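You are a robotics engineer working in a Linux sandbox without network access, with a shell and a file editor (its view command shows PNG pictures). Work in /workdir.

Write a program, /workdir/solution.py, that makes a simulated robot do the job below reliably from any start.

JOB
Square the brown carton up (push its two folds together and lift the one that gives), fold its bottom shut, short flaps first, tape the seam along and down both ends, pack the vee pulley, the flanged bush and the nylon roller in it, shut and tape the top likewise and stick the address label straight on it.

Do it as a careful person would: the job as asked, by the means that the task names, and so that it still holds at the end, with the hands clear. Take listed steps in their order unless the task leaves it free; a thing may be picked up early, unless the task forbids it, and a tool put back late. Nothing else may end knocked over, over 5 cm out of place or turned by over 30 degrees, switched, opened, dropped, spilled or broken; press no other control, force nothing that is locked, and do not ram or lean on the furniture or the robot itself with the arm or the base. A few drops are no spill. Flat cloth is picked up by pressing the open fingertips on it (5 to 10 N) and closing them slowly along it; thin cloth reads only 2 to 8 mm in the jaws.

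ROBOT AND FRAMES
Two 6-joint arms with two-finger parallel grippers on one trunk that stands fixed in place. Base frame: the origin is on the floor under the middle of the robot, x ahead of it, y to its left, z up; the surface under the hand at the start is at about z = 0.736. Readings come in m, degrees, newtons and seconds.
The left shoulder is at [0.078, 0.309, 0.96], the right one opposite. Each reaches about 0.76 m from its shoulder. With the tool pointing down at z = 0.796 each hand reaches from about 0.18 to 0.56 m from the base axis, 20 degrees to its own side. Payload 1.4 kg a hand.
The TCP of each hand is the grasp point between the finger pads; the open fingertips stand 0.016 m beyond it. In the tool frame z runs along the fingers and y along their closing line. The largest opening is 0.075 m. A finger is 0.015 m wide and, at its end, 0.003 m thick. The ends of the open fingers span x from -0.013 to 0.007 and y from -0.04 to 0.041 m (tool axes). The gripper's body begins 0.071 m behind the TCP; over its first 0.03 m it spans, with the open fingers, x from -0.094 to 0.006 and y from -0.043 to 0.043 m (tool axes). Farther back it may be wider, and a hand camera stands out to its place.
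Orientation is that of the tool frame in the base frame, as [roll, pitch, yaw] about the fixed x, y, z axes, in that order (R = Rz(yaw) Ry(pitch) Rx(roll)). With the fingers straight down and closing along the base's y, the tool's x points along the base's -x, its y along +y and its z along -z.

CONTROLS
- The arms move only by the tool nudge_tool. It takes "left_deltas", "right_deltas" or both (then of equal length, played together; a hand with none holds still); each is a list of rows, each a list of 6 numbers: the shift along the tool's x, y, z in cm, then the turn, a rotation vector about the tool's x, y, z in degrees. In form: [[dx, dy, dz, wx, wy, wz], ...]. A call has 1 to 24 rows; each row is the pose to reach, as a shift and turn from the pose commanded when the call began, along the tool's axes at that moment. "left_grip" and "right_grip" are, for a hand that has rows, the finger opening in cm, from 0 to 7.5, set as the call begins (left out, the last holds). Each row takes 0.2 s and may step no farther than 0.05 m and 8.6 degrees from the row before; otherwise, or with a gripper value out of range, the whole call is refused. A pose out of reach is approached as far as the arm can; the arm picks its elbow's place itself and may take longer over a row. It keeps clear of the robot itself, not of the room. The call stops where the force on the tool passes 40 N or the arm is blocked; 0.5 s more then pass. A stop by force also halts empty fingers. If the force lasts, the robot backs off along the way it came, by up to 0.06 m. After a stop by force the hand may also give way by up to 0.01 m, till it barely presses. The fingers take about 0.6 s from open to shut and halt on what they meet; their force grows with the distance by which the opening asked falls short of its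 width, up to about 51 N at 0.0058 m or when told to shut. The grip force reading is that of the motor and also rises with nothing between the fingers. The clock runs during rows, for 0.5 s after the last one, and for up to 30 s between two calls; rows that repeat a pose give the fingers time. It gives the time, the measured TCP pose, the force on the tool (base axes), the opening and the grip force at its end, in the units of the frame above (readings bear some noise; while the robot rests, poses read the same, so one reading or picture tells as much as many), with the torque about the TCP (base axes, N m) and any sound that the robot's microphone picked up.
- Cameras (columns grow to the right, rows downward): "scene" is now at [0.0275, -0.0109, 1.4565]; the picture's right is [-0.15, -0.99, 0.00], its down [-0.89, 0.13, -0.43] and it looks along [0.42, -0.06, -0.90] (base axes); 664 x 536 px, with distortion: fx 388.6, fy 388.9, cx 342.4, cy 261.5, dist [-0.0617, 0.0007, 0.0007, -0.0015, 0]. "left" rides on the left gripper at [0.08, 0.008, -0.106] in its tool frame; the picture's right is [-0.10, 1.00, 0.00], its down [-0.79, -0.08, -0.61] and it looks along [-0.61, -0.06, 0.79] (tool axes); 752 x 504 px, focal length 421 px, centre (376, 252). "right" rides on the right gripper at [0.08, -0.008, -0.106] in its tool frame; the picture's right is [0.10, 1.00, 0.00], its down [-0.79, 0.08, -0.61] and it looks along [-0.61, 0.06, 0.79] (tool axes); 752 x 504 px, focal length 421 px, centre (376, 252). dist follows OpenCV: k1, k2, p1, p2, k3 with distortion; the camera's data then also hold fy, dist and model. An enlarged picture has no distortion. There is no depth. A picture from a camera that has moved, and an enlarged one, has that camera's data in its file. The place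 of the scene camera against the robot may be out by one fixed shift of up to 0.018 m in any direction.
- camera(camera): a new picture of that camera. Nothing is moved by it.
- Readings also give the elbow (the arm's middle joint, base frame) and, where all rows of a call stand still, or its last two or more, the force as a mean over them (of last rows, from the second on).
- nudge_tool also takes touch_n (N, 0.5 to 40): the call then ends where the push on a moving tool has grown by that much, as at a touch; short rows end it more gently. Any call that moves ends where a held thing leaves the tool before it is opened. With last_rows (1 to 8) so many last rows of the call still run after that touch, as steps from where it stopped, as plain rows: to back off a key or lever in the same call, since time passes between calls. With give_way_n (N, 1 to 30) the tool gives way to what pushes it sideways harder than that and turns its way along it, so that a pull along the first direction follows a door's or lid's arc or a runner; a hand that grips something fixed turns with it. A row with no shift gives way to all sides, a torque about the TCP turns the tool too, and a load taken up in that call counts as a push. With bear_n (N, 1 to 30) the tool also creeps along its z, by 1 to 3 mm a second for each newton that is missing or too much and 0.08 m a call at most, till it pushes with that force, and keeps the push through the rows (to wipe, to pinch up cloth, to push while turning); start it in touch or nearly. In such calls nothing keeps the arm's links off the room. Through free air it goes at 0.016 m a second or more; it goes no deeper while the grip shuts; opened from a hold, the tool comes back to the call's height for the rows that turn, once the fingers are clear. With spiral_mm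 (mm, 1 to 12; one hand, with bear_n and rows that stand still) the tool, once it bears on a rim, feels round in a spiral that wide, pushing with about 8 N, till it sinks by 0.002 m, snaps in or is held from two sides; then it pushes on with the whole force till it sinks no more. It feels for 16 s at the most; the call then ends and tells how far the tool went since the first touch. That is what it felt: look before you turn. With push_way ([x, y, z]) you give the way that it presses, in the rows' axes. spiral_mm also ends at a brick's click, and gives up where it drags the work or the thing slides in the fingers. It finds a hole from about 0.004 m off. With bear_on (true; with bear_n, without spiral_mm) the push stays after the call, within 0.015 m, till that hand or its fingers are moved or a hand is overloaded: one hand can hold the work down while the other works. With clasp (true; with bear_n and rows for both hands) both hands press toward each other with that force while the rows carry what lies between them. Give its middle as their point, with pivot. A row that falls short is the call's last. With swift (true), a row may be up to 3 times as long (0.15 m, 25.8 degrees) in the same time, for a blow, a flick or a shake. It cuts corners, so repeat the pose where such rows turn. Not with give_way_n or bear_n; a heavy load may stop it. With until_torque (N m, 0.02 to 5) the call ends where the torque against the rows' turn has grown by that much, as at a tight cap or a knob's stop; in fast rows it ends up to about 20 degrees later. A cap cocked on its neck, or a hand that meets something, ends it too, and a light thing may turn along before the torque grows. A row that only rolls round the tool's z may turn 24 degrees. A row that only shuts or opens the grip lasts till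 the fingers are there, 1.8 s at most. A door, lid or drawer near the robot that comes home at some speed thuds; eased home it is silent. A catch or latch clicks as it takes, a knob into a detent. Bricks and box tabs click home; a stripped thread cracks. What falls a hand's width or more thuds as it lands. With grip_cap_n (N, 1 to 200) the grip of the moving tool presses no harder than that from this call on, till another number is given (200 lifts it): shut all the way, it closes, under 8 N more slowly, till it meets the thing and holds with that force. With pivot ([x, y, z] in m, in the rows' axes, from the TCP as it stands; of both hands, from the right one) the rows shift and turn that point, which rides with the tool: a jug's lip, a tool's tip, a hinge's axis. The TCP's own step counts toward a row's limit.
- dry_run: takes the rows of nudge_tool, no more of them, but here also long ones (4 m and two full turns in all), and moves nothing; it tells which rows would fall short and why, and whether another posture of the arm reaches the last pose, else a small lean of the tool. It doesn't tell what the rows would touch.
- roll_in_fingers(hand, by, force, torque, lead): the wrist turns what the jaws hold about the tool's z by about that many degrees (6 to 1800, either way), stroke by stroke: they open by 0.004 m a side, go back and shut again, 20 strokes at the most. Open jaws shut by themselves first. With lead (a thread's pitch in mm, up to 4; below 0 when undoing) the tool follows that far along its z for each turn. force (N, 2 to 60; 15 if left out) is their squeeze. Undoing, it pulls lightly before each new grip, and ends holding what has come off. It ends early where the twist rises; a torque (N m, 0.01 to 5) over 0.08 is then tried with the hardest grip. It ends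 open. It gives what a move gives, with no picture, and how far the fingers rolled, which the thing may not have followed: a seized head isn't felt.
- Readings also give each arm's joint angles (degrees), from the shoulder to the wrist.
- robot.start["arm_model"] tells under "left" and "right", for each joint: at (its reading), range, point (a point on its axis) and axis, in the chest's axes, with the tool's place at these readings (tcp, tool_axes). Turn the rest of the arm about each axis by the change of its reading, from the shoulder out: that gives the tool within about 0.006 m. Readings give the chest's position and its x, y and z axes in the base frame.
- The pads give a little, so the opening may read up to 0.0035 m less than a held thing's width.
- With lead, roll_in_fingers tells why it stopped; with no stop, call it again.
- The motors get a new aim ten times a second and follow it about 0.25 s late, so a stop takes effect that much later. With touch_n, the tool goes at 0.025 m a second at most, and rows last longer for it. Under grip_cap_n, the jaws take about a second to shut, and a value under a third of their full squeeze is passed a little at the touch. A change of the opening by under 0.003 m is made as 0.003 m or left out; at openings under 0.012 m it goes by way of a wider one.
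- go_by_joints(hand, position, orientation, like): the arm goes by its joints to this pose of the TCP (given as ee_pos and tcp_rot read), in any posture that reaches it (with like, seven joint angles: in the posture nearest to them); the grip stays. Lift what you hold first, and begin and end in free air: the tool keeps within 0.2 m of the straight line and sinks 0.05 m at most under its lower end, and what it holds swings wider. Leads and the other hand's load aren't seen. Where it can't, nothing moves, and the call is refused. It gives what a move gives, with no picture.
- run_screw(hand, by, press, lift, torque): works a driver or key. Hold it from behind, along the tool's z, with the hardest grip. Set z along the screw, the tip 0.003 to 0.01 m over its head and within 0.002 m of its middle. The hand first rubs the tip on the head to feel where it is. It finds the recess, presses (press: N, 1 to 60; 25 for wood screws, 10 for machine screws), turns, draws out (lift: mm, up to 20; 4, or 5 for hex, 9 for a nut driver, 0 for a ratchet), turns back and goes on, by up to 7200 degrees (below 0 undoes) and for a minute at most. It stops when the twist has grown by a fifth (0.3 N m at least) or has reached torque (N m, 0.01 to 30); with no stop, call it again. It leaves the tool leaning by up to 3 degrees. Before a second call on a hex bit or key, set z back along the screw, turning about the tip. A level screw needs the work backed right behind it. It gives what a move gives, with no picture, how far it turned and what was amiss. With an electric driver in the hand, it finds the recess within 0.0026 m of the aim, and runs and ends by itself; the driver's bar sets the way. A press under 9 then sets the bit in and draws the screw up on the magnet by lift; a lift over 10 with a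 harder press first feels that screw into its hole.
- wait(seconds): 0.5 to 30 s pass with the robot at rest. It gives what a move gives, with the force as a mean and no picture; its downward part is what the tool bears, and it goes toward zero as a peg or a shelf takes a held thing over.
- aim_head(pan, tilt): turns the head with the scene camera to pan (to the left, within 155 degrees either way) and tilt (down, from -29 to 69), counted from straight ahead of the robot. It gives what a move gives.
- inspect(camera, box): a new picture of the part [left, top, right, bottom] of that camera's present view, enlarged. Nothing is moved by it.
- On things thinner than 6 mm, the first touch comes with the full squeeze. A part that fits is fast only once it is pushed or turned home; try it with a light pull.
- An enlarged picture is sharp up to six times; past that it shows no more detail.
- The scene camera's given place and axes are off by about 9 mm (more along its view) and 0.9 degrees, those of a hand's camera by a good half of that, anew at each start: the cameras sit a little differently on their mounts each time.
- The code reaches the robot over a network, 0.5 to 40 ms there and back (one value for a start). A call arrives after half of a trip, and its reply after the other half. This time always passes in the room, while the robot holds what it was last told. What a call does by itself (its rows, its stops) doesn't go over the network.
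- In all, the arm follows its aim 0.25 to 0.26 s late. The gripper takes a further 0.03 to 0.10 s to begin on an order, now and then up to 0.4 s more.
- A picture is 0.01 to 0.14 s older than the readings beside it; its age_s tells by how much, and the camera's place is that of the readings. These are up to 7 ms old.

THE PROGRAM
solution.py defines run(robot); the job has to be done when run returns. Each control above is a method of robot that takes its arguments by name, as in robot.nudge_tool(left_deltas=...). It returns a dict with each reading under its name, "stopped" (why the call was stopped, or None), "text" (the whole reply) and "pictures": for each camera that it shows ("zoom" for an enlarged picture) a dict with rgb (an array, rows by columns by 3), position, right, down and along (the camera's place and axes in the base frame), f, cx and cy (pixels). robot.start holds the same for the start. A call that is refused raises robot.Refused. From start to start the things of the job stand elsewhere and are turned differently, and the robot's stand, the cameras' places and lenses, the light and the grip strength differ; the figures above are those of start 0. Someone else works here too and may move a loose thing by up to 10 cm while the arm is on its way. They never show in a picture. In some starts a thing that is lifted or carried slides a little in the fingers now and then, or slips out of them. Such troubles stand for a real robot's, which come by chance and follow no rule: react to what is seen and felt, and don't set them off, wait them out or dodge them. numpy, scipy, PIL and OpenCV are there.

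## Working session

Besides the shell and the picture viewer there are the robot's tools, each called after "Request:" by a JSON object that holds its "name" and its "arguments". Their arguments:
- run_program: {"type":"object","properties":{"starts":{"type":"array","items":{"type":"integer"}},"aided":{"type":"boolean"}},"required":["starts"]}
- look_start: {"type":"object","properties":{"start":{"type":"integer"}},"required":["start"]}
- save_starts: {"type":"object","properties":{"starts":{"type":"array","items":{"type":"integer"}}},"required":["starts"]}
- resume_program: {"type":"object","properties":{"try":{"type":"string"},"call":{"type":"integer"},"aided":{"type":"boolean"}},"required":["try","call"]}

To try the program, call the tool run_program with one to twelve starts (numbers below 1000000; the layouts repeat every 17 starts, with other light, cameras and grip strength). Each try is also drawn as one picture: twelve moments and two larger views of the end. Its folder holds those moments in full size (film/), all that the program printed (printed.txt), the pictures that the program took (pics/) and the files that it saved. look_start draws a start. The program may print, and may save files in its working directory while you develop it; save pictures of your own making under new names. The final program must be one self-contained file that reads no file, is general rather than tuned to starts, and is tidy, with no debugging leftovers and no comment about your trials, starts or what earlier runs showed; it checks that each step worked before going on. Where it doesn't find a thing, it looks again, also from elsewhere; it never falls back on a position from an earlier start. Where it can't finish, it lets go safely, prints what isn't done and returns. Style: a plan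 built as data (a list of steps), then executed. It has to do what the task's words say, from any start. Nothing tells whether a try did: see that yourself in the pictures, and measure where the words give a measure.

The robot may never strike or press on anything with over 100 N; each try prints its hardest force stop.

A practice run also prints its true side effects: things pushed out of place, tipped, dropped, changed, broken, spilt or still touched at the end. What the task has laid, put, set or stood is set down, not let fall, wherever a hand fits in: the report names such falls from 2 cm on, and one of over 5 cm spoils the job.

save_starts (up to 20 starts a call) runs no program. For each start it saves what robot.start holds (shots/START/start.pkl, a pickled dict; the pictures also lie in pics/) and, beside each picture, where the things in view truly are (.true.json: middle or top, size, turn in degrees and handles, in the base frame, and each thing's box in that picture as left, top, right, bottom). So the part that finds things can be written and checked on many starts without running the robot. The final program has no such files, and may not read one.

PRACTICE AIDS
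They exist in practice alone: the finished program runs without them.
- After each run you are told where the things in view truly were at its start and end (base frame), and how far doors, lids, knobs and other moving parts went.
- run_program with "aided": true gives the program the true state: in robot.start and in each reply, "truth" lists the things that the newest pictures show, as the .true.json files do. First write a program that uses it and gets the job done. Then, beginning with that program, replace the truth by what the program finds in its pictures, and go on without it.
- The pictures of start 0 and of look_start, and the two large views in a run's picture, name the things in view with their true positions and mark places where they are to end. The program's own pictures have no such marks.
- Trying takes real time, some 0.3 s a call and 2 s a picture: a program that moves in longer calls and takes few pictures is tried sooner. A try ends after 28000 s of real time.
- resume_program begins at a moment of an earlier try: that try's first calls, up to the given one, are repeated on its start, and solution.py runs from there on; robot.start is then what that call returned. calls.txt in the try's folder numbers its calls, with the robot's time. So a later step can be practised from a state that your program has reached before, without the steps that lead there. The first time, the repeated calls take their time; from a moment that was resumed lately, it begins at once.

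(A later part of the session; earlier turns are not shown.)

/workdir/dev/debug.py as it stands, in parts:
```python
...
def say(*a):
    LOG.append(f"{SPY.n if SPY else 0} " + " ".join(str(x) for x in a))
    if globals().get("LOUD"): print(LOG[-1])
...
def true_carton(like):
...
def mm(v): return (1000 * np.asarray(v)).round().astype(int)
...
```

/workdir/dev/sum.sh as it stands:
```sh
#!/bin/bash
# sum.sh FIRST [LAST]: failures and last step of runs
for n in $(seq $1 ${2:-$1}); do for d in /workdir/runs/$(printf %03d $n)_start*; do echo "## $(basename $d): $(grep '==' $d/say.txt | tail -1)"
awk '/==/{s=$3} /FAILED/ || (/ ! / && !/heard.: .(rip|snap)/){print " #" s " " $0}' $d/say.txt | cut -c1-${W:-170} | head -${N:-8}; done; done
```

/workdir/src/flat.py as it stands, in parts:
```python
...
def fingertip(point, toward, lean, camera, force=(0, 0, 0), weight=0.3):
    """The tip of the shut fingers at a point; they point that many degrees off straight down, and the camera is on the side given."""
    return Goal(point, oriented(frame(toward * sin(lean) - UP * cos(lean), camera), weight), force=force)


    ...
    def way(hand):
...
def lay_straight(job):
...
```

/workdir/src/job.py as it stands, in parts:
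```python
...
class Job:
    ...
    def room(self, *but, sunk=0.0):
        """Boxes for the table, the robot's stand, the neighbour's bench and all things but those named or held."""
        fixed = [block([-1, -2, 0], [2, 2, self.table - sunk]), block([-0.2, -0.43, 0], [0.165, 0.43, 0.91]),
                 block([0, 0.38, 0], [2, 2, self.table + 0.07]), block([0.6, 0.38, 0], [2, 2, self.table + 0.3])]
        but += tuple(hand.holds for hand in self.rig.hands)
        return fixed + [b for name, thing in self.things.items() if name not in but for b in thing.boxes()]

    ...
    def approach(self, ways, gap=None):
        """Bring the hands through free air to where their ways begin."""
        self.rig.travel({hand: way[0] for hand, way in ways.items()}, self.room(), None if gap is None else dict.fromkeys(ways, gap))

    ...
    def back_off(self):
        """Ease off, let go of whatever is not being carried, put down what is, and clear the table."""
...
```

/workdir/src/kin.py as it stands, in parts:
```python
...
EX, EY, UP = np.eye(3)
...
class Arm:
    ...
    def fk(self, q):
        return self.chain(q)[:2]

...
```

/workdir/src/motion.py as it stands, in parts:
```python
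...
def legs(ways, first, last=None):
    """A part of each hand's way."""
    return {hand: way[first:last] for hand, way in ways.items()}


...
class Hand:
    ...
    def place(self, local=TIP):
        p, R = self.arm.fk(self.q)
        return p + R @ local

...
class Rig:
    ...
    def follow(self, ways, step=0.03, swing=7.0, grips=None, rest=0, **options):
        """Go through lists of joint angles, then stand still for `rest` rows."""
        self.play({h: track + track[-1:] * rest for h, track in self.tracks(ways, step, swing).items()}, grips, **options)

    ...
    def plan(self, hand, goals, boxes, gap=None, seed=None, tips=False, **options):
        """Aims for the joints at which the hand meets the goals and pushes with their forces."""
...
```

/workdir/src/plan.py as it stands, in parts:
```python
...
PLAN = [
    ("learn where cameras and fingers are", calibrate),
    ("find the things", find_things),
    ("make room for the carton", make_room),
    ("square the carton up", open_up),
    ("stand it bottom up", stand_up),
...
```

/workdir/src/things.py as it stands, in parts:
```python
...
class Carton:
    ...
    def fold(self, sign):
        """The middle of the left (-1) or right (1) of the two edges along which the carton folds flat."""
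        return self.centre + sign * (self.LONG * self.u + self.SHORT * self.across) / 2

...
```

Request:
{"name": "run_program", "arguments": {"starts": [0,2,3,4,5,6], "aided": true}}

```text
start 0: the program ran to its end; ended at 654 s after 328 calls; force stops 0; side effects: none; picture: runs/064_start0/film.png
truly, at the start (base frame, m): brown carton middle [0.361, -0.171, 0.738], turned -105.0 degrees; vee pulley middle [0.318, 0.02, 0.75], turned -1.0 degrees; brown carton inside top [0.32, -0.159, 0.814], turned -105.0 degrees; flanged bush middle [0.392, 0.043, 0.751], turned -118.0 degrees; nylon roller middle [0.286, 0.132, 0.752], turned 162.0 degrees; address label middle [0.454, 0.148, 0.811], turned -85.0 degrees; brown carton left bottom flap middle [0.289, -0.12, 0.744], turned to 0.0 degrees (shut 90.0, open 0.0); brown carton front bottom flap middle [0.278, -0.148, 0.738], turned to 0.0 degrees (shut 90.0, open 0.0); brown carton left wall middle [0.369, -0.142, 0.744], turned to 2.0 degrees (shut 90.0, open 0.0); top nut middle [0.36, 0.481, 0.743], turned 87.0 degrees; brown carton back bottom flap middle [0.238, -0.292, 0.747], turned to 0.0 degrees (shut 90.0, open 0.0); brown carton back wall middle [0.321, -0.315, 0.747], turned to 178.0 degrees (shut 90.0, open 0.0); die spring middle [0.463, 0.437, 0.761], turned -93.0 degrees; brown carton left top flap middle [0.448, -0.164, 0.744], turned to 0.0 degrees (shut 90.0, open 0.0); brown carton front top flap middle [0.444, -0.194, 0.738], turned to 0.0 degrees (shut 90.0, open 0.0); brown carton back top flap middle [0.404, -0.338, 0.747], turned to 0.0 degrees (shut 90.0, open 0.0)
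truly, at the end (base frame, m): brown carton middle [0.34, -0.18, 0.86], turned -39.0 degrees; vee pulley middle [0.34, 0.273, 0.75], turned 41.0 degrees; brown carton inside top [0.387, -0.12, 0.902], turned -39.0 degrees; flanged bush middle [0.437, 0.271, 0.751], turned -114.0 degrees; nylon roller middle [0.286, 0.132, 0.752], turned 162.0 degrees; address label middle [0.454, 0.148, 0.811], turned -85.0 degrees; die spring middle [0.463, 0.437, 0.761], turned -93.0 degrees; red tape gun middle [0.395, -0.559, 0.765], turned 38.0 degrees; headed punch middle [0.556, 0.497, 0.773], turned -93.0 degrees; punch block middle [0.557, 0.522, 0.75], turned -93.0 degrees; label feeder middle [0.487, 0.151, 0.773], turned -85.0 degrees; brown carton front bottom flap middle [0.363, -0.15, 0.908], turned to 90.4 degrees (shut 90.0, open 0.0); brown carton right bottom flap middle [0.444, -0.163, 0.902], turned to 93.0 degrees (shut 90.0, open 0.0)
truly, parts that move: brown carton left bottom flap turns from 90 (shut) to 0 (open) degrees: 0 at the start, -5.3 to 158.2 on the way, 95.6 at the end; brown carton front bottom flap turns from 90 (shut) to 0 (open) degrees: 0 at the start, -1.3 to 90.5 on the way, 90.4 at the end; brown carton left wall turns from 90 (shut) to 0 (open) degrees: 2 at the start, 2 to 135 on the way, 87.7 at the end; brown carton back bottom flap turns from 90 (shut) to 0 (open) degrees: 0 at the start, -17.3 to 90.4 on the way, 90.4 at the end; brown carton back wall turns from 90 (shut) to 0 (open) degrees: 178 at the start, 45 to 178 on the way, 92.3 at the end; brown carton left top flap turns from 90 (shut) to 0 (open) degrees: 0 at the start, -1 to 4 on the way, -0.9 at the end; brown carton front top flap turns from 90 (shut) to 0 (open) degrees: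 0 at the start, -0.9 to 9.1 on the way, 1.1 at the end; brown carton back top flap turns from 90 (shut) to 0 (open) degrees: 0 at the start, -0.5 to 4.8 on the way, 0 at the end
Could not turn the carton over: no free way for the arm.

start 2: the program ran to its end; ended at 915 s after 476 calls; force stops 1, the hardest at 40 N; side effects: none; picture: runs/064_start2/film.png
truly, at the start (base frame, m): vee pulley middle [0.494, 0.066, 0.756], turned 146.0 degrees; brown carton inside top [0.399, -0.102, 0.82], turned -128.0 degrees; flanged bush middle [0.532, 0.156, 0.757], turned 103.0 degrees; nylon roller middle [0.389, 0.07, 0.758], turned -55.0 degrees; address label middle [0.642, 0.051, 0.817], turned -98.0 degrees; brown carton back wall middle [0.339, -0.245, 0.753], turned to 178.0 degrees (shut 90.0, open 0.0); brown carton back bottom flap middle [0.272, -0.192, 0.753], turned to 0.0 degrees (shut 90.0, open 0.0); brown carton back top flap middle [0.407, -0.299, 0.753], turned to 0.0 degrees (shut 90.0, open 0.0); brown carton front bottom flap middle [0.364, -0.074, 0.744], turned to 0.0 degrees (shut 90.0, open 0.0); brown carton left wall middle [0.451, -0.104, 0.75], turned to 2.0 degrees (shut 90.0, open 0.0); brown carton left bottom flap middle [0.386, -0.053, 0.75], turned to 0.0 degrees (shut 90.0, open 0.0); brown carton front top flap middle [0.5, -0.181, 0.744], turned to 0.0 degrees (shut 90.0, open 0.0); brown carton left top flap middle [0.516, -0.155, 0.75], turned to 0.0 degrees (shut 90.0, open 0.0); top nut middle [0.446, 0.558, 0.749], turned 84.0 degrees; red tape gun middle [0.4, -0.515, 0.771], turned 11.0 degrees; die spring middle [0.546, 0.507, 0.767], turned -96.0 degrees
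truly, at the end (base frame, m): brown carton middle [0.458, -0.021, 0.792], turned 169.0 degrees; vee pulley middle [0.535, 0.037, 0.763], turned 164.0 degrees; brown carton inside top [0.472, 0.054, 0.75], turned 169.0 degrees; flanged bush middle [0.476, 0.048, 0.761], turned 108.0 degrees; nylon roller middle [0.423, 0.061, 0.765], turned -31.0 degrees; address label middle [0.642, 0.051, 0.817], turned -98.0 degrees; red tape gun middle [0.383, -0.504, 0.771], turned 40.0 degrees; brown carton back top flap middle [0.48, 0.13, 0.878], turned to 0.8 degrees (shut 90.0, open 0.0); brown carton right top flap middle [0.332, 0.079, 0.856], turned to -59.0 degrees (shut 90.0, open 0.0); brown carton back wall middle [0.48, 0.131, 0.792], turned to 92.5 degrees (shut 90.0, open 0.0); brown carton right wall middle [0.364, 0.075, 0.792], turned to 87.5 degrees (shut 90.0, open 0.0)
truly, parts that move: brown carton back wall turns from 90 (shut) to 0 (open) degrees: 178 at the start, 45 to 178 on the way, 92.5 at the end; brown carton back bottom flap turns from 90 (shut) to 0 (open) degrees: 0 at the start, -17.6 to 90.4 on the way, 90.3 at the end; brown carton back top flap turns from 90 (shut) to 0 (open) degrees: 0 at the start, -0.6 to 2.9 on the way, 0.8 at the end; brown carton front bottom flap turns from 90 (shut) to 0 (open) degrees: 0 at the start, -2.4 to 90.5 on the way, 90.3 at the end; brown carton left wall turns from 90 (shut) to 0 (open) degrees: 2 at the start, 2 to 135 on the way, 87.5 at the end; brown carton left bottom flap turns from 90 (shut) to 0 (open) degrees: 0 at the start, -9.5 to 157.6 on the way, 90 at the end; brown carton front top flap turns from 90 (shut) to 0 (open) degrees: 0 at the start, -1.7 to 12.2 on the way, 1 at the end;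 brown carton left top flap turns from 90 (shut) to 0 (open) degrees: 0 at the start, -1.2 to 0.3 on the way, 0.1 at the end
Could not fold the top's short flaps: the fingers missed the flap.

start 3: the program ran to its end; ended at 259 s after 172 calls; force stops 0; side effects: none; picture: runs/064_start3/film.png
truly, at the start (base frame, m): brown carton middle [0.385, -0.142, 0.735], turned -52.0 degrees; vee pulley middle [0.491, 0.166, 0.747], turned -12.0 degrees; brown carton inside top [0.352, -0.168, 0.811], turned -52.0 degrees; flanged bush middle [0.367, 0.164, 0.748], turned -21.0 degrees; nylon roller middle [0.445, 0.047, 0.749], turned -92.0 degrees; address label middle [0.592, 0.098, 0.808], turned -95.0 degrees; brown carton left bottom flap middle [0.302, -0.169, 0.741], turned to 0.0 degrees (shut 90.0, open 0.0); brown carton front bottom flap middle [0.317, -0.195, 0.735], turned to 0.0 degrees (shut 90.0, open 0.0); brown carton left wall middle [0.367, -0.118, 0.741], turned to 2.0 degrees (shut 90.0, open 0.0); brown carton left top flap middle [0.432, -0.068, 0.741], turned to 0.0 degrees (shut 90.0, open 0.0); brown carton back bottom flap middle [0.409, -0.314, 0.744], turned to 0.0 degrees (shut 90.0, open 0.0); brown carton front top flap middle [0.454, -0.089, 0.735], turned to 0.0 degrees (shut 90.0, open 0.0); brown carton back wall middle [0.477, -0.261, 0.744], turned to 178.0 degrees (shut 90.0, open 0.0); brown carton back top flap middle [0.546, -0.208, 0.744], turned to 0.0 degrees (shut 90.0, open 0.0); label feeder middle [0.625, 0.095, 0.77], turned -95.0 degrees; die spring middle [0.504, 0.461, 0.758], turned -92.0 degrees
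truly, at the end (base frame, m): brown carton middle [0.446, -0.172, 0.735], turned -88.0 degrees; vee pulley middle [0.491, 0.166, 0.747], turned -12.0 degrees; brown carton inside top [0.404, -0.173, 0.811], turned -88.0 degrees; flanged bush middle [0.367, 0.164, 0.748], turned -21.0 degrees; nylon roller middle [0.541, 0.306, 0.749], turned -58.0 degrees; address label middle [0.592, 0.098, 0.808], turned -95.0 degrees; die spring middle [0.504, 0.461, 0.758], turned -92.0 degrees; brown carton back bottom flap middle [0.365, -0.325, 0.744], turned to 0.4 degrees (shut 90.0, open 0.0); brown carton back wall middle [0.451, -0.322, 0.744], turned to 178.0 degrees (shut 90.0, open 0.0); punch block middle [0.597, 0.548, 0.747], turned -92.0 degrees; red tape gun middle [0.549, -0.606, 0.762], turned 6.0 degrees
truly, parts that move: brown carton left bottom flap turns from 90 (shut) to 0 (open) degrees: 0 at the start, 0 to 0.3 on the way, 0.3 at the end; brown carton front bottom flap turns from 90 (shut) to 0 (open) degrees: 0 at the start, 0 to 0.2 on the way, 0.1 at the end; brown carton left wall turns from 90 (shut) to 0 (open) degrees: 2 at the start, 2 to 2 on the way, 2 at the end; brown carton left top flap turns from 90 (shut) to 0 (open) degrees: 0 at the start, 0 to 0.1 on the way, 0.1 at the end; brown carton back bottom flap turns from 90 (shut) to 0 (open) degrees: 0 at the start, 0 to 0.4 on the way, 0.4 at the end; brown carton front top flap turns from 90 (shut) to 0 (open) degrees: 0 at the start, 0 to 0.4 on the way, 0.3 at the end; brown carton back wall turns from 90 (shut) to 0 (open) degrees: 178 at the start, 178 to 178 on the way, 178 at the end; brown carton back top flap turns from 90 (shut) to 0 (open) degrees: 0 at the start, 0 to 0.2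 on the way, 0.2 at the end
Could not square the carton up: an arm was stopped.

start 4: the program ran to its end; ended at 304 s after 192 calls; force stops 0; side effects: none; picture: runs/064_start4/film.png
truly, at the start (base frame, m): brown carton middle [0.47, -0.172, 0.749], turned -72.0 degrees; vee pulley middle [0.386, 0.186, 0.761], turned 57.0 degrees; brown carton inside top [0.43, -0.185, 0.826], turned -72.0 degrees; flanged bush middle [0.326, 0.038, 0.762], turned -100.0 degrees; nylon roller middle [0.331, -0.042, 0.763], turned -72.0 degrees; address label middle [0.488, 0.109, 0.822], turned -93.0 degrees; brown carton left bottom flap middle [0.383, -0.168, 0.755], turned to 0.0 degrees (shut 90.0, open 0.0); brown carton front bottom flap middle [0.388, -0.198, 0.749], turned to 0.0 degrees (shut 90.0, open 0.0); top nut middle [0.342, 0.447, 0.754], turned 95.0 degrees; die spring middle [0.45, 0.416, 0.772], turned -85.0 degrees; brown carton left wall middle [0.461, -0.143, 0.755], turned to 2.0 degrees (shut 90.0, open 0.0); brown carton back bottom flap middle [0.433, -0.341, 0.758], turned to 0.0 degrees (shut 90.0, open 0.0); strip guide middle [0.304, 0.6, 0.753], turned -79.0 degrees; backing plate middle [0.43, 0.535, 0.757], turned -88.0 degrees; brown carton back wall middle [0.516, -0.315, 0.758], turned to 178.0 degrees (shut 90.0, open 0.0); headed punch middle [0.534, 0.489, 0.785], turned -85.0 degrees
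truly, at the end (base frame, m): brown carton middle [0.431, -0.164, 0.749], turned -89.0 degrees; vee pulley middle [0.386, 0.186, 0.761], turned 57.0 degrees; brown carton inside top [0.389, -0.165, 0.826], turned -89.0 degrees; flanged bush middle [0.544, 0.281, 0.762], turned -58.0 degrees; nylon roller middle [0.448, 0.265, 0.763], turned -24.0 degrees; address label middle [0.488, 0.109, 0.822], turned -93.0 degrees; die spring middle [0.45, 0.416, 0.772], turned -85.0 degrees; punch block middle [0.532, 0.514, 0.761], turned -85.0 degrees; brown carton back bottom flap middle [0.348, -0.316, 0.758], turned to 0.4 degrees (shut 90.0, open 0.0); red tape gun middle [0.51, -0.627, 0.776], turned 7.0 degrees; brown carton back wall middle [0.435, -0.314, 0.758], turned to 178.0 degrees (shut 90.0, open 0.0)
truly, parts that move: brown carton left bottom flap turns from 90 (shut) to 0 (open) degrees: 0 at the start, 0 to 0 on the way, 0 at the end; brown carton front bottom flap turns from 90 (shut) to 0 (open) degrees: 0 at the start, 0 to 0.2 on the way, 0.2 at the end; brown carton left wall turns from 90 (shut) to 0 (open) degrees: 2 at the start, 2 to 2.1 on the way, 2 at the end; brown carton back bottom flap turns from 90 (shut) to 0 (open) degrees: 0 at the start, 0 to 0.5 on the way, 0.4 at the end; brown carton back wall turns from 90 (shut) to 0 (open) degrees: 178 at the start, 177.9 to 178 on the way, 178 at the end; brown carton left top flap turns from 90 (shut) to 0 (open) degrees: 0 at the start, 0 to 0 on the way, 0 at the end; brown carton front top flap turns from 90 (shut) to 0 (open) degrees: 0 at the start, 0 to 0 on the way, 0 at the end; brown carton back top flap turns from 90 (shut) to 0 (open) degrees: 0 at the start, 0 to 0 on the way,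 0 at the end
Could not square the carton up: the fold does not give.

start 5: the program ran to its end; ended at 227 s after 166 calls; force stops 0; side effects: none; picture: runs/064_start5/film.png
truly, at the start (base frame, m): vee pulley middle [0.61, -0.086, 0.749], turned -20.0 degrees; brown carton inside top [0.324, -0.156, 0.814], turned -80.0 degrees; flanged bush middle [0.465, 0.014, 0.75], turned 117.0 degrees; nylon roller middle [0.327, 0.071, 0.751], turned 84.0 degrees; address label middle [0.592, 0.102, 0.81], turned -99.0 degrees; top nut middle [0.354, 0.498, 0.742], turned 96.0 degrees; die spring middle [0.463, 0.469, 0.76], turned -84.0 degrees; brown carton back bottom flap middle [0.306, -0.311, 0.746], turned to 0.0 degrees (shut 90.0, open 0.0); brown carton back wall middle [0.391, -0.296, 0.746], turned to 178.0 degrees (shut 90.0, open 0.0); brown carton front bottom flap middle [0.28, -0.164, 0.737], turned to 0.0 degrees (shut 90.0, open 0.0); brown carton left bottom flap middle [0.279, -0.133, 0.744], turned to 0.0 degrees (shut 90.0, open 0.0); brown carton left wall middle [0.36, -0.119, 0.744], turned to 2.0 degrees (shut 90.0, open 0.0); brown carton back top flap middle [0.476, -0.281, 0.746], turned to 0.0 degrees (shut 90.0, open 0.0); backing plate middle [0.441, 0.587, 0.745], turned -87.0 degrees; strip guide middle [0.313, 0.649, 0.741], turned -78.0 degrees; brown carton front top flap middle [0.45, -0.133, 0.737], turned to 0.0 degrees (shut 90.0, open 0.0)
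truly, at the end (base frame, m): brown carton middle [0.365, -0.149, 0.737], turned -80.0 degrees; vee pulley middle [0.61, -0.086, 0.749], turned -20.0 degrees; brown carton inside top [0.324, -0.156, 0.814], turned -80.0 degrees; flanged bush middle [0.293, 0.168, 0.75], turned 119.0 degrees; brown carton back bottom flap middle [0.306, -0.311, 0.746], turned to 0.0 degrees (shut 90.0, open 0.0); brown carton back wall middle [0.391, -0.296, 0.746], turned to 178.0 degrees (shut 90.0, open 0.0); red tape gun middle [0.542, -0.516, 0.764], turned 34.0 degrees; brown carton back top flap middle [0.476, -0.281, 0.746], turned to 0.0 degrees (shut 90.0, open 0.0)
truly, parts that move: brown carton back bottom flap turns from 90 (shut) to 0 (open) degrees: 0 at the start, 0 to 0 on the way, 0 at the end; brown carton back wall turns from 90 (shut) to 0 (open) degrees: 178 at the start, 178 to 178 on the way, 178 at the end; brown carton front bottom flap turns from 90 (shut) to 0 (open) degrees: 0 at the start, 0 to 0 on the way, 0 at the end; brown carton left bottom flap turns from 90 (shut) to 0 (open) degrees: 0 at the start, 0 to 0 on the way, 0 at the end; brown carton left wall turns from 90 (shut) to 0 (open) degrees: 2 at the start, 2 to 2 on the way, 2 at the end; brown carton back top flap turns from 90 (shut) to 0 (open) degrees: 0 at the start, 0 to 0 on the way, 0 at the end; brown carton front top flap turns from 90 (shut) to 0 (open) degrees: 0 at the start, 0 to 0 on the way, 0 at the end; brown carton left top flap turns from 90 (shut) to 0 (open) degrees: 0 at the start, 0 to 0 on the way, 0 at the end
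Could not make room for the carton: the vee pulley is not to be seen.

start 6: the program ran to its end; ended at 347 s after 200 calls; force stops 0; side effects: none; picture: runs/064_start6/film.png
truly, at the start (base frame, m): brown carton middle [0.444, -0.187, 0.744], turned -96.0 degrees; vee pulley middle [0.332, 0.139, 0.756], turned -128.0 degrees; brown carton inside top [0.403, -0.182, 0.82], turned -96.0 degrees; flanged bush middle [0.434, 0.184, 0.757], turned 146.0 degrees; nylon roller middle [0.451, 0.069, 0.758], turned -34.0 degrees; address label middle [0.555, 0.074, 0.817], turned -75.0 degrees; top nut middle [0.378, 0.557, 0.749], turned 94.0 degrees; brown carton left bottom flap middle [0.366, -0.148, 0.75], turned to 0.0 degrees (shut 90.0, open 0.0); brown carton front bottom flap middle [0.359, -0.178, 0.744], turned to 0.0 degrees (shut 90.0, open 0.0); die spring middle [0.485, 0.524, 0.767], turned -86.0 degrees; brown carton left wall middle [0.448, -0.157, 0.75], turned to 2.0 degrees (shut 90.0, open 0.0); brown carton back bottom flap middle [0.343, -0.327, 0.753], turned to 0.0 degrees (shut 90.0, open 0.0); brown carton back wall middle [0.429, -0.336, 0.753], turned to 178.0 degrees (shut 90.0, open 0.0); strip guide middle [0.343, 0.71, 0.747], turned -80.0 degrees; backing plate middle [0.468, 0.643, 0.752], turned -89.0 degrees; brown carton left top flap middle [0.53, -0.165, 0.75], turned to 0.0 degrees (shut 90.0, open 0.0)
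truly, at the end (base frame, m): brown carton middle [0.427, -0.12, 0.744], turned -85.0 degrees; vee pulley middle [0.315, 0.189, 0.756], turned -121.0 degrees; brown carton inside top [0.385, -0.124, 0.82], turned -85.0 degrees; flanged bush middle [0.434, 0.184, 0.757], turned 146.0 degrees; nylon roller middle [0.334, 0.292, 0.758], turned -4.0 degrees; address label middle [0.555, 0.074, 0.817], turned -75.0 degrees; die spring middle [0.485, 0.524, 0.767], turned -86.0 degrees; brown carton back bottom flap middle [0.354, -0.277, 0.753], turned to 0.1 degrees (shut 90.0, open 0.0); punch block middle [0.569, 0.62, 0.756], turned -86.0 degrees; brown carton back wall middle [0.44, -0.269, 0.753], turned to 178.0 degrees (shut 90.0, open 0.0)
truly, parts that move: brown carton left bottom flap turns from 90 (shut) to 0 (open) degrees: 0 at the start, 0 to 0.2 on the way, 0.2 at the end; brown carton front bottom flap turns from 90 (shut) to 0 (open) degrees: 0 at the start, 0 to 0.1 on the way, 0 at the end; brown carton left wall turns from 90 (shut) to 0 (open) degrees: 2 at the start, 2 to 2 on the way, 2 at the end; brown carton back bottom flap turns from 90 (shut) to 0 (open) degrees: 0 at the start, 0 to 0.1 on the way, 0.1 at the end; brown carton back wall turns from 90 (shut) to 0 (open) degrees: 178 at the start, 178 to 178 on the way, 178 at the end; brown carton left top flap turns from 90 (shut) to 0 (open) degrees: 0 at the start, 0 to 0 on the way, 0 at the end; brown carton back top flap turns from 90 (shut) to 0 (open) degrees: 0 at the start, 0 to 0.1 on the way, 0.1 at the end; brown carton front top flap turns from 90 (shut) to 0 (open) degrees: 0 at the start, 0 to 0 on the way, 0 at the end
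Could not square the carton up: no free way for the arm.
```

```bash
cd /workdir; dev/sum.sh 64
```

```text
## 064_start0: 311 == 11 turn the carton over t=628
 #3 147 FAILED the fold does not give <- open_up
 #7 215 ! nudge_tool stopped=stopped in row 15 (left hand): the held thing left the tool; the commanded pose is now the {}
 #11 312 FAILED no free way for the arm <- turn_over tip_over approach travel
 #11 317 FAILED no free way for the arm <- turn_over tip_over approach travel
 #11 322 FAILED no free way for the arm <- turn_over tip_over approach travel
## 064_start2: 430 == 16 fold the top's short flaps t=831
 #3 154 FAILED the fold does not give <- open_up
 #7 222 ! nudge_tool stopped=stopped in row 17 (left hand): the held thing left the tool; the commanded pose is now the {}
 #13 355 ! nudge_tool stopped=stopped in row 11 (left hand): the force on the tool passed its limit at 40 N (the reading {}
 #13 356 FAILED an arm was stopped <- pack pick follow play
 #13 359 ! nudge_tool stopped=None {'left hand out of reach, approached as far as the arm can': "row 3 (row 3: the arm would meet the robot's body; short by 0.009 m and 0
 #13 361 FAILED an arm fell short <- back_off follow play
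 #13 364 ! nudge_tool stopped=None {'left hand out of reach, approached as far as the arm can': "row 1 (row 1: the arm would meet the robot's body; short by 0.006 m and 0
 #13 366 FAILED an arm fell short <- back_off follow play
## 064_start3: 112 == 3 square the carton up t=153
 #3 130 ! nudge_tool stopped=stopped in row 4 (right hand): the arm was blocked (hand on something outside); the comman {}
 #3 131 FAILED an arm was stopped <- open_up follow play
 #3 151 ! nudge_tool stopped=stopped in row 4 (right hand): the arm was blocked (hand on something outside); the comman {}
 #3 152 FAILED an arm was stopped <- open_up follow play
 #3 165 ! nudge_tool stopped=stopped in row 4 (right hand): the arm was blocked (hand on something outside); the comman {}
 #3 166 FAILED an arm was stopped <- open_up follow play
## 064_start4: 126 == 3 square the carton up t=176
 #3 154 FAILED the fold does not give <- open_up
 #3 170 FAILED the fold does not give <- open_up
 #3 186 FAILED the fold does not give <- open_up
## 064_start5: 94 == 2 make room for the carton t=133
 #2 132 FAILED the vee pulley is not to be seen <- make_room put_aside pick see_part
 #2 146 FAILED the vee pulley is not to be seen <- make_room put_aside pick see_part
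 #2 160 FAILED the vee pulley is not to be seen <- make_room put_aside pick see_part
## 064_start6: 128 == 3 square the carton up t=174
 #3 151 FAILED no free way for the arm <- open_up park travel
 #3 169 FAILED no free way for the arm <- open_up park travel
 #3 194 FAILED no free way for the arm <- open_up park travel
```

```bash
cd /workdir && for s in 0 2 3 4 6; do echo "# $s"; grep "calib\|places" runs/064_start$s/say.txt | cut -c1-100; sed -n '/== 3/,/== 4/p' runs/064_start$s/say.txt | grep -v "at fail\|==\| ! " | sed 's/\[0 0 0 0\]//g; s/nz=90//' | cut -c1-135 | head -$([ $s = 0 -o $s = 2 ] && echo 19 || echo 10); done
```

```text
# 0
74 calib ties 17 med 0.17 tips [ 1.  -0.  -0.7 -0.4  0.6 -0.6 -1.7  0.7] max 3.8 table err -2
94 places [ 0.42 -0.2   0.74] [ 0.389 -0.122  0.857] az=-47 nz=0 th=90 [0 0 0 0]
131 see carton a=0.92 s=0.99 [ 0.351 -0.239  0.74 ] az=-104  th=2  err [10  4 -2] 1.1 th 0 fl 
139 see carton a=0.95 s=0.99 [ 0.425 -0.208  0.74 ] az=-95  th=2  err [10  5 -2] 0.7 th 0 fl 
139 plan left in open_up: miss 0 depth -7 off 15
141 lifted [ 0.415 -0.211  0.756] az=-96  th=2  gaps 0 0 lag [16  1  1] [-15   3   0]
142 pushed [ -34 -350   22] [ 0.416 -0.211  0.756] az=-96  th=2  gaps 0 0 lag [91 50 14] [-95  11  17]
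143 pushed [ -34 -347   21] [ 0.416 -0.211  0.756] az=-96  th=2  gaps 0 0 lag [106  63  20] [-111   16   21]
144 pushed [ -34 -344   20] [ 0.415 -0.211  0.756] az=-96  th=2  gaps 0 0 lag [120  77  27] [-127   22   25]
145 45 [ -31 -346   89] [ 0.418 -0.202  0.788] az=-96  th=2  gaps 0 0 lag [24 11  0] [-43  -1   3]
147 FAILED the fold does not give <- open_up
155 see carton a=0.95 s=0.99 [ 0.425 -0.207  0.74 ] az=-96  th=2  err [ 9  5 -2] 0.6 th 0 fl 
155 plan left in open_up: miss 0 depth -7 off 16
157 lifted [ 0.416 -0.211  0.756] az=-96  th=2  gaps 0 0 lag [16  3  0] [-15   3  -1]
158 pushed [ -35 -348   24] [ 0.417 -0.21   0.757] az=-97  th=13  gaps 0 0 lag [91 51 13] [-94  10  16]
159 pushed [ -34 -346   24] [ 0.417 -0.21   0.756] az=-97  th=13  gaps 0 0 lag [106  65  19] [-110   15   21]
160 pushed [ -34 -343   24] [ 0.417 -0.21   0.756] az=-97  th=13  gaps 0 0 lag [120  79  26] [-126   20   25]
161 45 [ -31 -328   88] [ 0.419 -0.195  0.786] az=-96  th=39  gaps 0 0 lag [21 11  0] [-29   0   2]
162 over [ 0.428 -0.103  0.812] az=-97  th=113  gaps 0 0 lag [8 9 1] [-10  -7  -2]
167 see carton a=0.97 s=0.91 [ 0.431 -0.165  0.804] az=-96  th=62  err [ 9  6 -1] 0.6 th 1 fl 
# 2
74 calib ties 18 med 0.26 tips [ 2.5 -0.6 -0.9 -0.5  0.5  0.5  0.   0.7] max 3.8 table err 0
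94 places [ 0.45  -0.17   0.748] [ 0.438 -0.078  0.865] az=-40 nz=0 th=90 [0 0 0 0]
131 see carton a=0.96 s=0.99 [ 0.374 -0.19   0.748] az=-130  th=2  err [-12  -3   0] -2.0 th 0 fl 
139 see carton a=0.95 s=0.99 [ 0.426 -0.168  0.748] az=-104  th=2  err [-10  -4   0] -2.3 th 0 fl 
146 see carton a=0.96 s=0.99 [ 0.46  -0.169  0.748] az=-87  th=2  err [-10  -5   0] -1.9 th 0 fl 
148 lifted [ 0.469 -0.16   0.76 ] az=-85  th=2  gaps 0 0 lag [15  3 -1] [-15   4   0]
149 pushed [  23 -345   23] [ 0.47  -0.16   0.761] az=-85  th=2  gaps 0 0 lag [88 56  6] [-100    9   20]
150 pushed [  22 -343   21] [ 0.469 -0.16   0.761] az=-85  th=2  gaps 0 0 lag [103  70  11] [-118   15   24]
151 pushed [  23 -340   20] [ 0.469 -0.16   0.76 ] az=-85  th=2  gaps 0 0 lag [116  85  17] [-135   20   30]
152 45 [  23 -346   86] [ 0.47  -0.154  0.79 ] az=-85  th=2  gaps 0 0 lag [21 12 -2] [-46  -1   4]
154 FAILED the fold does not give <- open_up
162 see carton a=0.96 s=0.99 [ 0.458 -0.166  0.748] az=-87  th=2  err [-11  -5   0] -1.9 th 0 fl 
164 lifted [ 0.468 -0.159  0.76 ] az=-86  th=2  gaps 0 0 lag [13  3 -1] [-18   4   0]
165 pushed [  18 -347   20] [ 0.468 -0.159  0.76 ] az=-86  th=2  gaps 0 0 lag [86 55  6] [-102   13   17]
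166 pushed [  19 -344   19] [ 0.468 -0.159  0.76 ] az=-86  th=2  gaps 0 0 lag [101  69  10] [-120   17   22]
167 pushed [  18 -340   18] [ 0.468 -0.159  0.76 ] az=-86  th=11  gaps 0 0 lag [114  83  17] [-135   22   28]
168 45 [  15 -331   86] [ 0.467 -0.142  0.79 ] az=-86  th=37  gaps 0 0 lag [21 13 -2] [-32   0   1]
169 over [ 0.463 -0.047  0.817] az=-86  th=113  gaps 0 0 lag [ 9 10  0] [-5 -6 -1]
174 see carton a=0.99 s=0.97 [ 0.456 -0.115  0.812] az=-87  th=64  err [-11  -4   1] -1.8 th 2 fl 
# 3
74 calib ties 18 med 0.2 tips [ 1.7 -0.3 -1.4  0.3  1.4  2.  -0.7  1.8] max 2.4 table err 1
94 places [ 0.43 -0.22  0.74] [ 0.411 -0.104  0.857] az=-44 nz=0 th=90 [0 0 0 0]
117 see carton a=0.98 s=1.00 [ 0.421 -0.208  0.74 ] az=-53  th=2  err [-10  -7   1] -1.1 th 0 fl 
125 see carton a=0.97 s=0.99 [ 0.441 -0.23   0.74 ] az=-91  th=2  err [-11  -7   1] -1.8 th 0 fl 
127 lifted [ 0.452 -0.229  0.751] az=-89  th=2  gaps 0 0 lag [11  2  1] [-25   3   2]
128 pushed [  -9 -353   21] [ 0.451 -0.228  0.751] az=-90  th=2  gaps 0 0 lag [89 59 13] [-110    9   21]
129 pushed [ -10 -349   19] [ 0.45  -0.227  0.751] az=-90  th=2  gaps 0 0 lag [104  74  18] [-126   14   25]
131 FAILED an arm was stopped <- open_up follow play
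139 see carton a=0.98 s=0.99 [ 0.437 -0.262  0.74 ] az=-92  th=2  err [-12  -7   1] -1.6 th 0 fl 
146 see carton a=0.97 s=0.99 [ 0.435 -0.216  0.74 ] az=-88  th=2  err [-11  -7   1] -1.6 th 0 fl 
148 lifted [ 0.446 -0.202  0.753] az=-87  th=2  gaps 0 0 lag [20  4  1] [-13   3  -2]
149 pushed [   3 -350   22] [ 0.447 -0.202  0.753] az=-87 nz=89 th=2  gaps 0 0 lag [96 63  8] [-98   8  20]
# 4
74 calib ties 18 med 0.2 tips [ 0.7  0.8 -1.2  0.7  1.  -0.8 -1.2 -1.1] max 3.0 table err -3
94 places [ 0.43  -0.23   0.751] [ 0.389 -0.122  0.867] az=-47 nz=0 th=90 [0 0 0 0]
131 see carton a=0.95 s=0.99 [ 0.502 -0.229  0.751] az=-71  th=2  err [ 9 14 -3] 1.0 th 0 fl 
139 see carton a=0.96 s=0.99 [ 0.45  -0.233  0.751] az=-83  th=2  err [ 9 12 -3] 1.5 th 0 fl 
146 see carton a=0.96 s=0.99 [ 0.442 -0.232  0.751] az=-86  th=2  err [ 9 12 -3] 1.6 th 0 fl 
146 plan left in open_up: miss 0 depth -7 off 23
148 lifted [ 0.434 -0.24   0.768] az=-87  th=2  gaps 0 0 lag [17  5 -1] [-18   3   3]
149 pushed [  24 -351   23] [ 0.433 -0.24   0.768] az=-88  th=2  gaps 0 0 lag [94 70  6] [-107    8   24]
150 pushed [  24 -350   23] [ 0.433 -0.24   0.768] az=-88  th=2  gaps 0 0 lag [109  88  11] [-126   12   29]
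151 pushed [  24 -347   22] [ 0.433 -0.24   0.768] az=-88  th=2  gaps 0 0 lag [122 106  17] [-144   18   35]
152 45 [  30 -349   89] [ 0.436 -0.234  0.799] az=-87 nz=91 th=2  gaps 0 0 lag [24 15 -1] [-49  -4   7]
154 FAILED the fold does not give <- open_up
# 6
76 calib ties 18 med 0.28 tips [ 1.9 -1.  -0.5 -0.8  1.4  3.  -0.8  2.6] max 3.7 table err 3
96 places [ 0.42  -0.22   0.751] [ 0.418 -0.098  0.868] az=-43 nz=0 th=90 [0 0 0 0]
133 see carton a=0.96 s=0.99 [ 0.428 -0.276  0.751] az=-98  th=2  err [ -9 -15   3] -2.5 th 0 fl 
141 see carton a=0.96 s=0.99 [ 0.43  -0.226  0.751] az=-90  th=2  err [ -7 -15   3] -2.5 th 0 fl 
141 plan left in open_up: miss 0 depth -8 off 17
143 lifted [ 0.435 -0.197  0.748] az=-88  th=2  gaps 0 0 lag [ 0 -3  3] [-1  2 -3]
144 pushed [  -8 -158  -33] [ 0.435 -0.197  0.748] az=-88  th=2  gaps 0 0 lag [ 3  7 -3] [-1 -1 -1]
145 pushed [ -10 -123  -48] [ 0.435 -0.197  0.748] az=-88  th=2  gaps 0 0 lag [ 4  8 -1] [-1  1 -2]
146 pushed [ -6 -88 -64] [ 0.435 -0.197  0.748] az=-88  th=2  gaps 0 0 lag [ 2  7 -1] [-2  2  0]
147 45 [  -3 -274   67] [ 0.435 -0.197  0.748] az=-88  th=2  gaps 0 0 lag [-2 -1  0] [-1  1  0]
148 over [ 0.435 -0.197  0.748] az=-88  th=2  gaps 0 0 lag [-1  1  0] [ 1  0 -1]
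151 FAILED no free way for the arm <- open_up park travel
```

```bash
cd /workdir && cat > dev/t_open.py <<'E'
def t_open(job):
    rig, (left, right) = job.rig, job.rig.hands
    for la, ra in TRIALS:
        lay_straight(job); flat = job.carton
        u, near = flat.u, flat.fold(-1) * [1, 1, 0] + job.table * UP
        low = lambda along, height, push=0.0, press=0.0: fingertip(near + along * u + height * UP, u, la, flat.n, push * u - press * UP, 1)
        high = lambda along, height, push=0.0, press=0.0: fingertip(near + (0.36 + along) * u + height * UP, u, ra, flat.n, -push * u - press * UP, 1)
        stages = [(low(-0.02, 0.045), high(0.02, 0.045)), (low(-0.02, 0.0, press=1), high(0.02, 0.0, press=1)),
                  (low(-0.003, 0.0, push=4, press=1.5), high(0.006, 0.0, 4, 1)), (low(-0.003, 0.0, push=4, press=1.5), high(0.004, 0.02, 4, -1))]
        F = (9, 13, 17, 21, 25)
        stages += [(low(-0.003, 0.0, push=push, press=3 - 0.06 * push), high(0.004, 0.02, push, 0.06 * push - 0.5)) for push in F]
        try:
            ways = {hand: rig.plan(hand, goals, job.room("carton"), gap=0) for hand, goals in zip(rig.hands, zip(*stages))}
            job.approach(ways, 0)
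            rig.follow(legs(ways, 1, 4), step=0.012); out = []
            for k in range(len(F)):
                rig.follow(legs(ways, 4 + k, 5 + k), step=0.015, rest=1); c = true_carton(flat); out.append(c.skew)
                if c.skew > 4: break
            lean = lambda h: round(np.degrees(np.arcsin(h.arm.fk(h.q)[1][:, 2] @ u)))
            say("TRIAL", la, ra, "lean", lean(left), lean(right), out, "F", (left.force @ u).round(), (right.force @ u).round(), "z", mm(left.place()[2] - job.table), mm(right.place()[2] - job.table), mm(c.fold(-1)[2] - job.table), mm(c.fold(1)[2] - job.table))
            rig.follow({hand: way[[3, 2, 1, 0]] for hand, way in ways.items()}, step=0.012)
        except Failed as e: say("TRIAL", la, ra, e); job.back_off()
PLAN[3] = ("t", t_open); UNTIL = 4
E
python3 dev/build.py 64_0:3 +t_open "TRIALS=[(30,0),(30,15),(30,-20),(15,-8),(15,0),(15,-20),(5,-8),(22,-8),(45,-8),(45,-35)]"
```

```text
resume 064_start0 call 126
```

Request:
{"name": "resume_program", "arguments": {"try": "064_start0", "call": 126, "aided": true}}

```text
start 0: the program ran to its end; ended at 471 s after 154 calls; force stops 0; side effects: none; picture: runs/065_start0/film.png
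truly, at the start (base frame, m): brown carton middle [0.361, -0.171, 0.738], turned -105.0 degrees; vee pulley middle [0.318, 0.02, 0.75], turned -1.0 degrees; brown carton inside top [0.32, -0.159, 0.814], turned -105.0 degrees; flanged bush middle [0.392, 0.043, 0.751], turned -118.0 degrees; nylon roller middle [0.286, 0.132, 0.752], turned 162.0 degrees; address label middle [0.454, 0.148, 0.811], turned -85.0 degrees; brown carton left bottom flap middle [0.289, -0.12, 0.744], turned to 0.0 degrees (shut 90.0, open 0.0); brown carton front bottom flap middle [0.278, -0.148, 0.738], turned to 0.0 degrees (shut 90.0, open 0.0); brown carton left wall middle [0.369, -0.142, 0.744], turned to 2.0 degrees (shut 90.0, open 0.0); top nut middle [0.36, 0.481, 0.743], turned 87.0 degrees; brown carton back bottom flap middle [0.238, -0.292, 0.747], turned to 0.0 degrees (shut 90.0, open 0.0); brown carton back wall middle [0.321, -0.315, 0.747], turned to 178.0 degrees (shut 90.0, open 0.0); die spring middle [0.463, 0.437, 0.761], turned -93.0 degrees; brown carton left top flap middle [0.448, -0.164, 0.744], turned to 0.0 degrees (shut 90.0, open 0.0); brown carton front top flap middle [0.444, -0.194, 0.738], turned to 0.0 degrees (shut 90.0, open 0.0); brown carton back top flap middle [0.404, -0.338, 0.747], turned to 0.0 degrees (shut 90.0, open 0.0)
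truly, at the end (base frame, m): brown carton middle [0.422, -0.115, 0.738], turned -88.0 degrees; brown carton inside top [0.38, -0.117, 0.814], turned -88.0 degrees; flanged bush middle [0.437, 0.271, 0.751], turned -114.0 degrees; nylon roller middle [0.286, 0.132, 0.752], turned 162.0 degrees; address label middle [0.454, 0.148, 0.811], turned -85.0 degrees; brown carton left wall middle [0.421, -0.085, 0.744], turned to 2.0 degrees (shut 90.0, open 0.0); brown carton right wall middle [0.429, -0.295, 0.74], turned to 2.0 degrees (shut 90.0, open 0.0); brown carton left bottom flap middle [0.339, -0.088, 0.744], turned to -0.0 degrees (shut 90.0, open 0.0); brown carton left top flap middle [0.504, -0.082, 0.744], turned to -0.0 degrees (shut 90.0, open 0.0); brown carton back wall middle [0.428, -0.265, 0.747], turned to 178.0 degrees (shut 90.0, open 0.0); brown carton right bottom flap middle [0.347, -0.298, 0.74], turned to 0.2 degrees (shut 90.0, open 0.0); red tape gun middle [0.387, -0.553, 0.765], turned 0.0 degrees; label feeder middle [0.487, 0.151, 0.773], turned -85.0 degrees; brown carton front bottom flap middle [0.336, -0.119, 0.738], turned to 0.4 degrees (shut 90.0, open 0.0); brown carton back top flap middle [0.514, -0.262, 0.748], turned to -1.2 degrees (shut 90.0, open 0.0); brown carton front top flap middle [0.509, -0.112, 0.738], turned to 0.1 degrees (shut 90.0, open 0.0)
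truly, parts that move: brown carton left bottom flap turns from 90 (shut) to 0 (open) degrees: 0 at the start, 0 to 0 on the way, -0 at the end; brown carton front bottom flap turns from 90 (shut) to 0 (open) degrees: 0 at the start, 0 to 0.7 on the way, 0.4 at the end; brown carton left wall turns from 90 (shut) to 0 (open) degrees: 2 at the start, 2 to 9.4 on the way, 2 at the end; brown carton back bottom flap turns from 90 (shut) to 0 (open) degrees: 0 at the start, 0 to 0 on the way, -0 at the end; brown carton back wall turns from 90 (shut) to 0 (open) degrees: 178 at the start, 170.6 to 178 on the way, 178 at the end; brown carton left top flap turns from 90 (shut) to 0 (open) degrees: 0 at the start, 0 to 0 on the way, -0 at the end; brown carton front top flap turns from 90 (shut) to 0 (open) degrees: 0 at the start, 0 to 0.1 on the way, 0.1 at the end; brown carton back top flap turns from 90 (shut) to 0 (open) degrees: 0 at the start, -1.3 to 0 on the way, -1.2 at the end
```

```bash
cd /workdir && grep "TRIAL\|FAILED" runs/065_start0/say.txt
```

```text
153 TRIAL 30 0 lean 31 -2 [2.0, 2.0, 2.0, 2.0, 2.0] F -25.0 26.0 z 6 19 6 31
167 TRIAL 30 15 lean 31 14 [2.0, 2.0, 2.0, 2.0, 2.0] F -26.0 25.0 z 6 16 5 30
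181 TRIAL 30 -20 lean 31 -23 [2.0, 2.0, 2.0, 2.0, 2.0] F -27.0 23.0 z 5 20 6 31
195 TRIAL 15 -8 lean 17 -10 [2.0, 2.0, 2.0, 2.0, 2.0] F -25.0 25.0 z 4 18 5 31
208 TRIAL 15 0 lean 17 -2 [2.0, 2.0, 2.0, 2.0, 9.1] F -26.0 25.0 z 4 17 7 29
221 TRIAL 15 -20 lean 17 -23 [2.0, 2.0, 2.0, 2.0, 2.0] F -25.0 25.0 z 5 19 6 28
235 TRIAL 5 -8 lean 7 -10 [2.0, 2.0, 2.0, 2.0, 2.0] F -25.0 24.0 z 4 19 6 31
250 TRIAL 22 -8 lean 24 -10 [2.0, 2.0, 2.0, 2.0, 2.0] F -25.0 24.0 z 4 18 6 30
263 TRIAL 45 -8 lean 38 -10 [2.0, 2.0, 2.0, 2.0, 2.0] F -25.0 25.0 z 6 17 6 30
277 TRIAL 45 -35 lean 37 -37 [2.0, 2.0, 2.0, 2.0, 9.4] F -24.0 26.0 z 5 21 6 30
```

```bash
cd /workdir && for n in 003 004 005 006 007 008 009 010 011 012; do echo "$n $(wc -l < runs/${n}_start0/printed.txt) $(head -c 100 runs/${n}_start0/printed.txt | tr '\n' ' ')"; done; ls dev/old
```

```text
003 71 {'stopped': None, 'text': 'right hand would fall short: row 12 (row 12: joint 4 at its end (1 is at 
004 13 out of reach right [ 0.47 -0.57  0.86] 0.011528104236855456 [-30.7157  79.7919   3.      87.      89
005 31 [3]  l p=[ 0.393 -0.038  0.873] err=[-2.4  4.5  3.1] rot=[ 0.6  0.  -0.1] F=[-5.6  2.6 -0.5] gap=0.0
006 20   [23] nudge_tool stopped=None {'the left wrist leant on something, up to 10 N': ''} bbf=0 btf=0 bw=
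007 23 bbf=0 btf=0 bw=98 fbf=0 lbf=0 ltf=0 lw=82 rbf=-0 rw=82 c=[0.362, -0.158, 0.738] yaw=-109.0 tilt=0 bb
008 21 out of reach right [ 0.337 -0.571  0.859] 0.13065726757612214 [-48.4134  20.7495 108.2638  50.9482  
009 20 out of reach left [ 0.47 -0.1   0.82] 0.07482406675815982 [  34.0083   50.8099   86.0782   15.3179  
010  
011  
012  
e1.py
e10.py
e11.py
e12.py
e12m.py
e13.py
e14.py
e15.py
e16.py
e16m.py
e17.py
e18.py
e19.py
e2.py
e20.py
e21.py
e22.py
e23.py
e24.py
e25.py
e26.py
e27.py
e28.py
e29.py
e3.py
e30.py
e31.py
e32.py
e33.py
e34.py
e35.py
e4.py
e5.py
e6.py
e7.py
e8.py
e9.py
t1.pybash: runs/010_start0/printed.txt: No such file or directory
head: cannot open 'runs/010_start0/printed.txt' for reading: No such file or directory
bash: runs/011_start0/printed.txt: No such file or directory
head: cannot open 'runs/011_start0/printed.txt' for reading: No such file or directory
bash: runs/012_start0/printed.txt: No such file or directory
head: cannot open 'runs/012_start0/printed.txt' for reading: No such file or directory
```

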